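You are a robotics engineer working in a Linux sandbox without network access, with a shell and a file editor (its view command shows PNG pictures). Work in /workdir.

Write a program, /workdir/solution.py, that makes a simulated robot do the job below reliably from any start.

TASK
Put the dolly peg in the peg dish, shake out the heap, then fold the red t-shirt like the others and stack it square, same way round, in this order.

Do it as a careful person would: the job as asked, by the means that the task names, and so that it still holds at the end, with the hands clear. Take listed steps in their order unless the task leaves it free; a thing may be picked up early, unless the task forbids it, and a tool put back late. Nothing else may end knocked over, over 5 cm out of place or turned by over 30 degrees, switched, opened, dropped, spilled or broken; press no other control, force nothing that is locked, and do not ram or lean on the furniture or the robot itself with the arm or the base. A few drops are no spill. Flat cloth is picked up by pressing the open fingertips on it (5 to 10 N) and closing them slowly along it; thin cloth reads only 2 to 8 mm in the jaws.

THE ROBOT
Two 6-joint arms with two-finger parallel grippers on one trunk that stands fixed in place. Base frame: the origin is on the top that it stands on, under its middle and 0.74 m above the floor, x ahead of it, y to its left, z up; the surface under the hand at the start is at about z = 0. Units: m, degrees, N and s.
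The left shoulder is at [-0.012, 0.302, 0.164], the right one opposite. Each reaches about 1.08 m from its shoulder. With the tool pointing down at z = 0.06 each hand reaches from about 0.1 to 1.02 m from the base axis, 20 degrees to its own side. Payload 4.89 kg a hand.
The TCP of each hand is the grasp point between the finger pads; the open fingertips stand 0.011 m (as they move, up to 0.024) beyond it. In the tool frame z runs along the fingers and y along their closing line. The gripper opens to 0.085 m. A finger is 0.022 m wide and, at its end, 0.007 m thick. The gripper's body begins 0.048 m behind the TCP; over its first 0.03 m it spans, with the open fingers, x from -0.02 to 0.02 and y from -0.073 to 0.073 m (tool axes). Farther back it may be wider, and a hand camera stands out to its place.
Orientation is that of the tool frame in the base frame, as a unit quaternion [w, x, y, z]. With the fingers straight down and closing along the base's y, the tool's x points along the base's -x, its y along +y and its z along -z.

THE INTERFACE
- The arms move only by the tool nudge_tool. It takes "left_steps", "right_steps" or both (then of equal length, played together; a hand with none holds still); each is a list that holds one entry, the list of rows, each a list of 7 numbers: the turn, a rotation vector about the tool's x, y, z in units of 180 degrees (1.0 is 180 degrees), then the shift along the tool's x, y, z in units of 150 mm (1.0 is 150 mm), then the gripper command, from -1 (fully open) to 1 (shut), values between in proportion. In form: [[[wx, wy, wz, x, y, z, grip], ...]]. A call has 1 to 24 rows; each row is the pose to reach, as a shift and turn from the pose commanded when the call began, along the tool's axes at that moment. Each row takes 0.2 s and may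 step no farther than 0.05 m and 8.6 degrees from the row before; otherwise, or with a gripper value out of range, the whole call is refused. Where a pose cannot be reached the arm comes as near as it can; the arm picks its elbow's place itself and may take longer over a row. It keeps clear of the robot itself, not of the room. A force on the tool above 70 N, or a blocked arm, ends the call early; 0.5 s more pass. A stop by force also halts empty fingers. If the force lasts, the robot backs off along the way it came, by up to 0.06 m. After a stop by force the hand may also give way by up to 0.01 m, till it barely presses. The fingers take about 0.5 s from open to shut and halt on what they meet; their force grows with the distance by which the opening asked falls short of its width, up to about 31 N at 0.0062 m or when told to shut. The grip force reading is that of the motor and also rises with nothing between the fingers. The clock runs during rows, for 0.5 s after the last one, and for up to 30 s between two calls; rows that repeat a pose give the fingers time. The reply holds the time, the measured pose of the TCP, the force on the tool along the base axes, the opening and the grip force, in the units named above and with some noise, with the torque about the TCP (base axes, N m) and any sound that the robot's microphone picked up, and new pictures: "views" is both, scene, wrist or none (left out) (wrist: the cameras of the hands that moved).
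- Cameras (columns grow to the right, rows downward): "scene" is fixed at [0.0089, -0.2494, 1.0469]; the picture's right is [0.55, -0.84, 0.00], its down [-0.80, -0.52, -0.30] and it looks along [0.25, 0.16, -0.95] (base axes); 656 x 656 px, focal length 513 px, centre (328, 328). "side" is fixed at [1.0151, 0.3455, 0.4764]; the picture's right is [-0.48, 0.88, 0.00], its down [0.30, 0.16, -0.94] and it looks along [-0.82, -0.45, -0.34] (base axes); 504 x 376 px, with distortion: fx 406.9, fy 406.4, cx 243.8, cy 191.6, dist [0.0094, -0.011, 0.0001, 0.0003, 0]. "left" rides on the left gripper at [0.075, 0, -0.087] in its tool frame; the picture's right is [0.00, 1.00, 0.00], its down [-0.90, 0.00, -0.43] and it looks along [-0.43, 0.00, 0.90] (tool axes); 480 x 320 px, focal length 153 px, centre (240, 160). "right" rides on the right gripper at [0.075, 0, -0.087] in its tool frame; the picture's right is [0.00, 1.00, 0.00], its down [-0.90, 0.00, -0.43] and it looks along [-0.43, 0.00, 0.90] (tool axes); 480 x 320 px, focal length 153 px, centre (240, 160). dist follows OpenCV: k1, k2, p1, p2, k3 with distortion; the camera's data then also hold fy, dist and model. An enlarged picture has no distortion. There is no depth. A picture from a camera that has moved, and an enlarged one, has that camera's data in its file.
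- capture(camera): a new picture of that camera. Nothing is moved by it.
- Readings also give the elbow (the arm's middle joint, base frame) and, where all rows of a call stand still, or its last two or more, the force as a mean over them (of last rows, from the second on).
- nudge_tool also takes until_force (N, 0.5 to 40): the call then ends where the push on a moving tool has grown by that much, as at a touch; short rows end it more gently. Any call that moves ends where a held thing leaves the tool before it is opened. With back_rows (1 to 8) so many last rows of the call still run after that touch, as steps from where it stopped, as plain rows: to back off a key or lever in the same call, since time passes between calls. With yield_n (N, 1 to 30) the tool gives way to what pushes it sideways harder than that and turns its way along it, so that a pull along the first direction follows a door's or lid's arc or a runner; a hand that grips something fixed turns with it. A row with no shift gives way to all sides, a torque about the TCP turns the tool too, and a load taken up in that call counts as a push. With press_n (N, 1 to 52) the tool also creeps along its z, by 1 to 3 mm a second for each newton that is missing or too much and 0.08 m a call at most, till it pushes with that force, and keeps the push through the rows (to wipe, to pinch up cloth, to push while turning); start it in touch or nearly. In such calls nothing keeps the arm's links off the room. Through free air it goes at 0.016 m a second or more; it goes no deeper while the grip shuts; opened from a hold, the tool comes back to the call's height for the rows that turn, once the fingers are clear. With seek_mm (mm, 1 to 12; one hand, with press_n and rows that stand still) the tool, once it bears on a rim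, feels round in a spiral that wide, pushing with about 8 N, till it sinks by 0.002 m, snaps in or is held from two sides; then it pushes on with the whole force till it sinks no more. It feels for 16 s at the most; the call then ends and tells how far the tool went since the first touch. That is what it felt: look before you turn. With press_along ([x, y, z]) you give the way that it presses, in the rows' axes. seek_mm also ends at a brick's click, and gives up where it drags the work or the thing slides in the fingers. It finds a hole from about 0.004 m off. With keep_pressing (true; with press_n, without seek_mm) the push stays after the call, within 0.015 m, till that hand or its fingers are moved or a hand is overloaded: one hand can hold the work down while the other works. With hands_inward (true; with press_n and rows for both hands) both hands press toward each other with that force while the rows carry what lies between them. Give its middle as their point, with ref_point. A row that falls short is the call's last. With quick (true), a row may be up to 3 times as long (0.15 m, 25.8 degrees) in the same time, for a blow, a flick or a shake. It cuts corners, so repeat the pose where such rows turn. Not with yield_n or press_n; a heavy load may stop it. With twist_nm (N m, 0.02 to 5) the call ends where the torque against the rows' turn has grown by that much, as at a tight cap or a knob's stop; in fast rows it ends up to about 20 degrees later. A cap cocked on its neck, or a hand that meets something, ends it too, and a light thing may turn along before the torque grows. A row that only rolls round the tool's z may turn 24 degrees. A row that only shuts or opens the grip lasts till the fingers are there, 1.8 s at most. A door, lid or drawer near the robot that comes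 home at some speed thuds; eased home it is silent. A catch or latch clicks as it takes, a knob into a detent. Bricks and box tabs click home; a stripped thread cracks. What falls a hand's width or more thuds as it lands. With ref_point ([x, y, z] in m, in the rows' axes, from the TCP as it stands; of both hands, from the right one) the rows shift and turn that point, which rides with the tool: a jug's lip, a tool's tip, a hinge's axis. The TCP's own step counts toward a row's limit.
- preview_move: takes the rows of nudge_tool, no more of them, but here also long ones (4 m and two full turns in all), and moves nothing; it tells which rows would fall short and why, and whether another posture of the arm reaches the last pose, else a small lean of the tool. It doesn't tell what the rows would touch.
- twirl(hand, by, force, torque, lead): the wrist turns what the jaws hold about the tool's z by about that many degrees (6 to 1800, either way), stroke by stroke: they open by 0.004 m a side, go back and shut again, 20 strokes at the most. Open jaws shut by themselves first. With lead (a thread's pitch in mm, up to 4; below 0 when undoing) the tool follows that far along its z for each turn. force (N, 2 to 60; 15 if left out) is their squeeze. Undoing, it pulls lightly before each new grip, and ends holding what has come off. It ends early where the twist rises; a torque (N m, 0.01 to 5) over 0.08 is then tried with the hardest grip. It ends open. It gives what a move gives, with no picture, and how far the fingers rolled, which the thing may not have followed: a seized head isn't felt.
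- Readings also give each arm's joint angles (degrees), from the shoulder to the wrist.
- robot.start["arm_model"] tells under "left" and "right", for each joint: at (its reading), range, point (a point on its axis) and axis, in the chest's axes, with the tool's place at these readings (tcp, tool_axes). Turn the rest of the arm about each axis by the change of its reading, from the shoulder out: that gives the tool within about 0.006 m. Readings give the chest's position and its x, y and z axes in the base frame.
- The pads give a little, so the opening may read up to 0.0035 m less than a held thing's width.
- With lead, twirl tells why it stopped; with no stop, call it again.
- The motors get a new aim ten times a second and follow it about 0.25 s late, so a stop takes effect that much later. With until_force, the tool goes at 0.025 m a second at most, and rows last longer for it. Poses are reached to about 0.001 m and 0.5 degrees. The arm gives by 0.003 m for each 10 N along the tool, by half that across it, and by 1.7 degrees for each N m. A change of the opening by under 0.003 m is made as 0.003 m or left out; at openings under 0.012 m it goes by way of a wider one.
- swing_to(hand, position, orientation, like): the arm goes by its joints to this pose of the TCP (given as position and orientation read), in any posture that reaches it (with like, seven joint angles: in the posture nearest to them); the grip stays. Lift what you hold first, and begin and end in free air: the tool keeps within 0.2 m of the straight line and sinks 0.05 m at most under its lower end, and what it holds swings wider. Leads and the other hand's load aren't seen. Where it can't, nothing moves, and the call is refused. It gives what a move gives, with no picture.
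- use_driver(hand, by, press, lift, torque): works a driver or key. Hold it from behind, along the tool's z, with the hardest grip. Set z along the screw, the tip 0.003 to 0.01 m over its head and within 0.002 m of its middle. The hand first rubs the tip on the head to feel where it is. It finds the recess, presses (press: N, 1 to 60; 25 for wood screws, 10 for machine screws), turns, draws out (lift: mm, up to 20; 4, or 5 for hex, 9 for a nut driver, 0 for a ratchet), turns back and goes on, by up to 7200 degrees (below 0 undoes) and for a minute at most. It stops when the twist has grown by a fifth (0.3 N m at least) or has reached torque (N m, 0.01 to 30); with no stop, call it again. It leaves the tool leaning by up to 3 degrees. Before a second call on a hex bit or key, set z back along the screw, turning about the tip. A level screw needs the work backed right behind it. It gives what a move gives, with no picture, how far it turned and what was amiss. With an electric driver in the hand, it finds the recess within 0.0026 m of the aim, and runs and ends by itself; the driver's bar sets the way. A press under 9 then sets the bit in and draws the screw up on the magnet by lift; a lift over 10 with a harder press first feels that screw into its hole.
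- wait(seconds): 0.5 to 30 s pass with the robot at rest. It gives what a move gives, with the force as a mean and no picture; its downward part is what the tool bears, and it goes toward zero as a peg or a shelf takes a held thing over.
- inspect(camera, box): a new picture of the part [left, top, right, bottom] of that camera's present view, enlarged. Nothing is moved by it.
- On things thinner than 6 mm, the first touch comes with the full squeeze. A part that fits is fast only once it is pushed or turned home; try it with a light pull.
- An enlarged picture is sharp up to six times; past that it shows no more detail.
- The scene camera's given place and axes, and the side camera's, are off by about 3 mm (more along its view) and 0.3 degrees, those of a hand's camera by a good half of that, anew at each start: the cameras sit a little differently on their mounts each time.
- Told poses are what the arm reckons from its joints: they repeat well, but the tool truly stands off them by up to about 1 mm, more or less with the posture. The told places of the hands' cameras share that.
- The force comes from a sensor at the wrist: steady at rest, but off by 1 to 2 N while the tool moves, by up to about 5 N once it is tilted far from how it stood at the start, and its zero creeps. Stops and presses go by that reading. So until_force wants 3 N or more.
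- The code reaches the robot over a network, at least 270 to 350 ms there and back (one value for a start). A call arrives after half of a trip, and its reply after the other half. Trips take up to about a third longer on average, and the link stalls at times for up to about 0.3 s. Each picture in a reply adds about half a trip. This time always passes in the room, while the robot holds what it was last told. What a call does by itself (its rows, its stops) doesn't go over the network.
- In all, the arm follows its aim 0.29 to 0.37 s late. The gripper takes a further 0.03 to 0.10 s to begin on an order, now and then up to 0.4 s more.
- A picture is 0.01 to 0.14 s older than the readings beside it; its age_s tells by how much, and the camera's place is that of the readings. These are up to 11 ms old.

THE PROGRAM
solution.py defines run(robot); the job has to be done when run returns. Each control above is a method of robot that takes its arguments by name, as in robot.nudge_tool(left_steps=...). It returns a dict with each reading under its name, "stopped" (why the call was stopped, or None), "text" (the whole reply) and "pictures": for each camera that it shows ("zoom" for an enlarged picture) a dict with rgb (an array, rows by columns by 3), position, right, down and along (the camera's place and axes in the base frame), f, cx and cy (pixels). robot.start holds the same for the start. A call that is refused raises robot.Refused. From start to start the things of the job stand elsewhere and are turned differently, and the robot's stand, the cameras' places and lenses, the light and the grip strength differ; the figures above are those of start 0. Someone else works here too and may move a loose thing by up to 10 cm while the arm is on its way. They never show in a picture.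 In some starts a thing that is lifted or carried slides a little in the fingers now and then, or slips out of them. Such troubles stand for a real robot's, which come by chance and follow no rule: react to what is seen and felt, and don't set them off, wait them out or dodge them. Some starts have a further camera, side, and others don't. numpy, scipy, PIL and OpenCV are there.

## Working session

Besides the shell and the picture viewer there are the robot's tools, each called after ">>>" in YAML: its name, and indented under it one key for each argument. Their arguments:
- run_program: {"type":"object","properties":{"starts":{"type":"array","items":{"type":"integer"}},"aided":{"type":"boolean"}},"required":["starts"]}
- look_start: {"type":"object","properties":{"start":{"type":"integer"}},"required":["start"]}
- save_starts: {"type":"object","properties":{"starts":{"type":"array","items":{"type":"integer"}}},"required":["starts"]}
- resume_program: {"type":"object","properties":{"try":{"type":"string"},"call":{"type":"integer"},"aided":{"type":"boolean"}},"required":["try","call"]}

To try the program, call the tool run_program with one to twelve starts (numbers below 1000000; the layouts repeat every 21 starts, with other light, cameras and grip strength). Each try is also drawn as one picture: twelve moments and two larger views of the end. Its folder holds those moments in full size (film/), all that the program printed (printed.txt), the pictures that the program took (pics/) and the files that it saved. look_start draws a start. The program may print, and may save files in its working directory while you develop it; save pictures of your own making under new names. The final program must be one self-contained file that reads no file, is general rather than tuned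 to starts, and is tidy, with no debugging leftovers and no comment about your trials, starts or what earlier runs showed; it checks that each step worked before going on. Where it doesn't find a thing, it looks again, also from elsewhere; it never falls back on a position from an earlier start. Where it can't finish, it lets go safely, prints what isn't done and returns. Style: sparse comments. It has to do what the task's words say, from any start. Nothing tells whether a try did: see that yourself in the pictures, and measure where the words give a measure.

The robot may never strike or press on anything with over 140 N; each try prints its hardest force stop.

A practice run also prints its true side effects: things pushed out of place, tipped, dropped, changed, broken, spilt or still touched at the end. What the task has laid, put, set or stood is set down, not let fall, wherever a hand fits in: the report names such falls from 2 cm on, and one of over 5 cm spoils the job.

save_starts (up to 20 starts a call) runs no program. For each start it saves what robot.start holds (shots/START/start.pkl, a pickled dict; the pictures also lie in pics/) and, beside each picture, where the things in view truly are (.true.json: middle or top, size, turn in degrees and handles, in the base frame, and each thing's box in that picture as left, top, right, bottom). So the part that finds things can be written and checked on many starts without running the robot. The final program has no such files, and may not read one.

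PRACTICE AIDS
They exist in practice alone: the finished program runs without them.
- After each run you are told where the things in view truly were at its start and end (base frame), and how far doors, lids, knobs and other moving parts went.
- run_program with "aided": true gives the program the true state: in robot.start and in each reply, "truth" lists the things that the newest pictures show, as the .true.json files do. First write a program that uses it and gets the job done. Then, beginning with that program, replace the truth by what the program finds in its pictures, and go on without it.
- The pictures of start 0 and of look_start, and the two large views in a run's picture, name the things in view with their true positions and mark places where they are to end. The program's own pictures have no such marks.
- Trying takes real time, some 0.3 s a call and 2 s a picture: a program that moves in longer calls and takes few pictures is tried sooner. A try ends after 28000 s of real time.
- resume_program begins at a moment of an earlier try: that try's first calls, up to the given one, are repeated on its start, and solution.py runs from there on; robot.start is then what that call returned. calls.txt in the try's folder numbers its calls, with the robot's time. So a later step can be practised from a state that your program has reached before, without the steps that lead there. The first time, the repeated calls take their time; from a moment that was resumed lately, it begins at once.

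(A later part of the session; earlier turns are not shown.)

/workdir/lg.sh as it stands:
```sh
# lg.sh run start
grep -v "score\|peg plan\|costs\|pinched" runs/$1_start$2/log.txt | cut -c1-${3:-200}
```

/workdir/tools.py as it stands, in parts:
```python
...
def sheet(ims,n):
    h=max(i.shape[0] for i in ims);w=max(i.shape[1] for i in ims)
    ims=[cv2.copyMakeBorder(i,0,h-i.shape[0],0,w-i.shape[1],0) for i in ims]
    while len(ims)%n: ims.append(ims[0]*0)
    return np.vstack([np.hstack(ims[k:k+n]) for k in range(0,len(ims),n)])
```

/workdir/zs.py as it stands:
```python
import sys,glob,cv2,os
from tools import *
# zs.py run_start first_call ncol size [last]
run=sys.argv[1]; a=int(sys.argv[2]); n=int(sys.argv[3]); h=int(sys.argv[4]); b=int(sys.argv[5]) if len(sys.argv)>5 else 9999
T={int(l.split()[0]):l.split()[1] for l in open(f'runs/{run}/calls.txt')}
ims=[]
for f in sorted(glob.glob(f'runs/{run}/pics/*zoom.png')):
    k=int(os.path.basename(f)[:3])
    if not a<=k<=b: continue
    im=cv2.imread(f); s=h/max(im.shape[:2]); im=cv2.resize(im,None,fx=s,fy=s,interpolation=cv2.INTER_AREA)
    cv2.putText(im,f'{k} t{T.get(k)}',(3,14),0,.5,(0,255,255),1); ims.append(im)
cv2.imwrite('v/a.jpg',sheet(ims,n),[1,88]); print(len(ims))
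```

View /workdir/v/a.jpg

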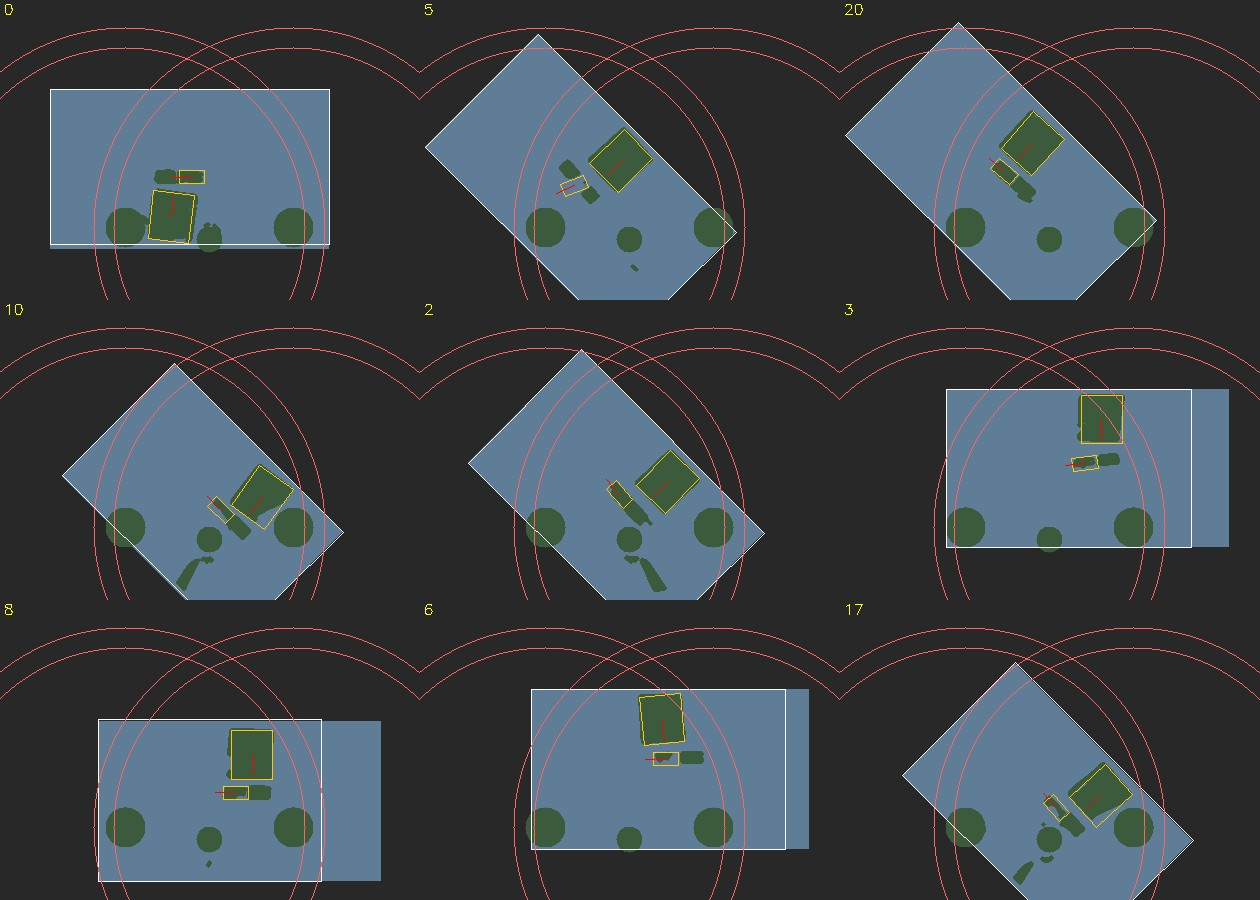

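```bash
cd /workdir && python3 zs.py 015_start2 5 6 215; sh lg.sh 015 2 150 | head -32
```

```text
19
cwd /workdir/runs/015_start2 True
VAR {'shift': 0.0, 'extra': 0.012, 'rise': 0.3, 'tries': 1, 'steps': 11, 'folds': [('hem',), ('sleeve',)]}
   pile [ 0.29  -0.191] 136 [0.219 0.18  0.912 0.058 0.015]
   peg grasp [ 0.105 -0.079  0.011 44.    -3.473  3.597  0.034] 0.0158
   peg down [ 0.229  0.051  0.015 42.    -3.346  3.716  0.   ] 0.0158
handedness [  9. 111.  13. 106.  29. 154.  31. 157.]
see 55 [  0.617   0.421 136.069   0.212   0.192] 0.029 [(0.2, 0.103)]
   fit 1.48 flat 3.71 fault 0.207 [  0.7    0.41 103.76 269.85  -0.  ]
trail left [0.538 0.471] [ 0.46 -0.05] [0.6  0.48]
see 92 [ 0.533  0.312 80.367  0.402  0.179] 0.053 [(0.37, 0.058)]
   fit 0.31 flat 1.62 fault 0.095 [  0.46   0.31 249.11 269.92  -0.  ]
trail left [0.451 0.14 ] [ 0.46 -0.05] [0.6  0.48]
see 125 [ 0.541  0.276 99.66   0.457  0.209] 0.057 [(0.4, 0.058)]
   fit 0.41 flat 1.45 fault 0.202 [  0.65   0.3  139.99 227.13   0.  ]
trail left [0.618 0.074] [ 0.46 -0.05] [0.6  0.48]
see 153 [ 0.532  0.286 83.396  0.482  0.199] 0.062 [(0.43, 0.05)]
   fit 0.29 flat 1.24 fault 0.191 [  0.46   0.29 354.78 171.25   0.02]
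ends [1, 4, 274, 290]
lay [0.58 0.28] 84 0.455 -> [0.66 0.1 ] 322.5 1 52
   stretched 0.515
see 188 [ 0.559  0.183 55.542  0.504  0.305] 0.095 [(0.65, 0.025)]
   fit 0.06 flat 0.57 fault 0.127 [  0.62   0.14 109.65 219.77   0.06]
shoulder [31, 57, -3, 16]
lay [0.56 0.29] 18 0.251 -> [0.71 0.13] 330.0 1 60
see 218 [ 0.602  0.236 59.184  0.433  0.431] 0.135 [(0.91, 0.028)]
   fit 0.05 flat 0.07 fault 0.009 [  0.6    0.21 330.23 268.93   0.18]
   neckline 0.087
facing 1 [(35, -1), (71, 1), (72, -1), (161, 1)] 12
lay [0.73 0.13] 58 0.249 -> [0.59 0.33] 67.5 -1 -22
see 249 [ 0.507  0.201 69.704  0.431  0.414] 0.135 [(0.9, 0.032)]
   fit 0.04 flat 0.07 fault 0.010 [  0.54   0.2   69.88 264.91   0.16]
   neckline 0.022
```

View /workdir/v/a.jpg

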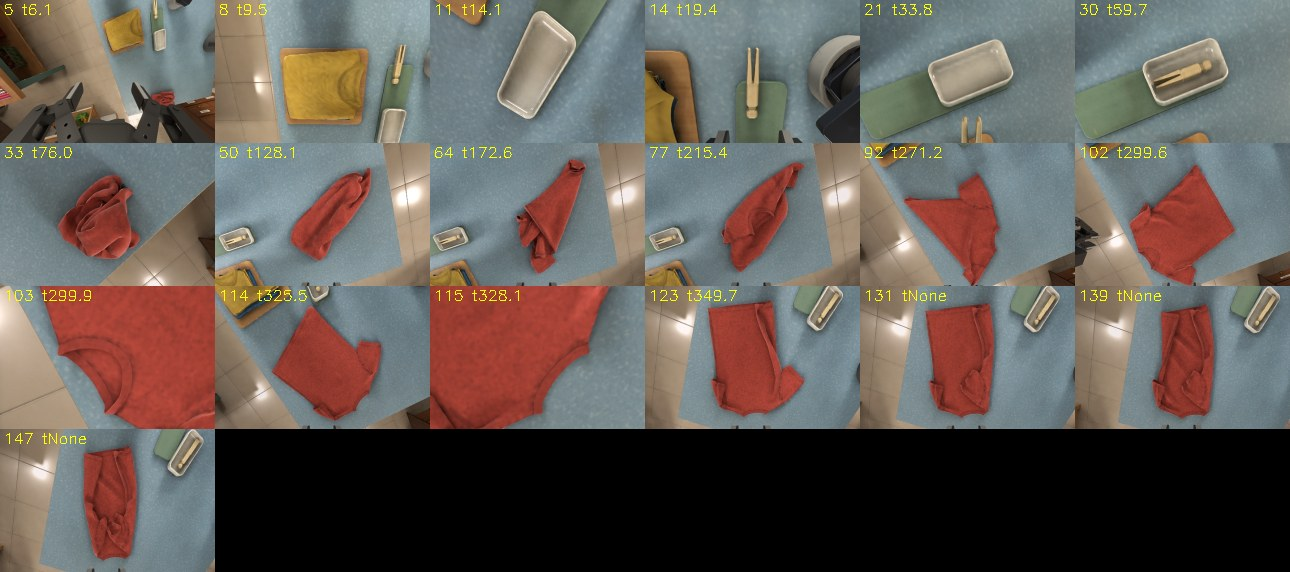

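```bash
cd /workdir && python3 - <<'EOF'
import cv2,glob
from tools import *
ims=[]
for f in sorted(glob.glob('runs/015_start2/film/*'))[2:]:
    im=cv2.imread(f)[150:600,100:560]; im=cv2.resize(im,None,fx=.7,fy=.7); cv2.putText(im,f.split('/')[-1],(3,14),0,.5,(0,255,255),1); ims.append(im)
cv2.imwrite('v/a.jpg',sheet(ims,4),[1,90])
EOF
sh lg.sh 015 2 250 | sed -n 30,60p | grep -i "stop\|untangle\|fold"; grep -n "UNTANGLE\|STOP" runs/015_start*/log.txt | cut -c1-200
```

```text
   foldable 18 0.036 0.018
fold 1 ('hem',) ['left']
fold 1 ('sleeve',) ['left']
fold -1 ('hem',) ['left']
fold -1 ('sleeve',) ['left']
runs/015_start17/log.txt:42:   STOP stopped in row 4 (right hand): the held thing left the tool; the commanded pose is now the measured one [] {'left': ([0.43, 0.37, 0.43, 19.74, 0.0, 0.0, 0.0], [0.69
runs/015_start20/log.txt:97:   STOP stopped in row 4 (left hand): the held thing left the tool; the commanded pose is now the measured one [] {'left': ([0.68, 0.37, 0.01, -26.86, 0.0, 0.0, 0.0], [0.63
runs/015_start20/log.txt:99:   STOP None ['right hand out of reach, approached as far as the arm can: row 5 (row 5: the arm would meet the other arm; short by 0.004 m and 0.0 degrees)'] {'left': ([0.6
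```

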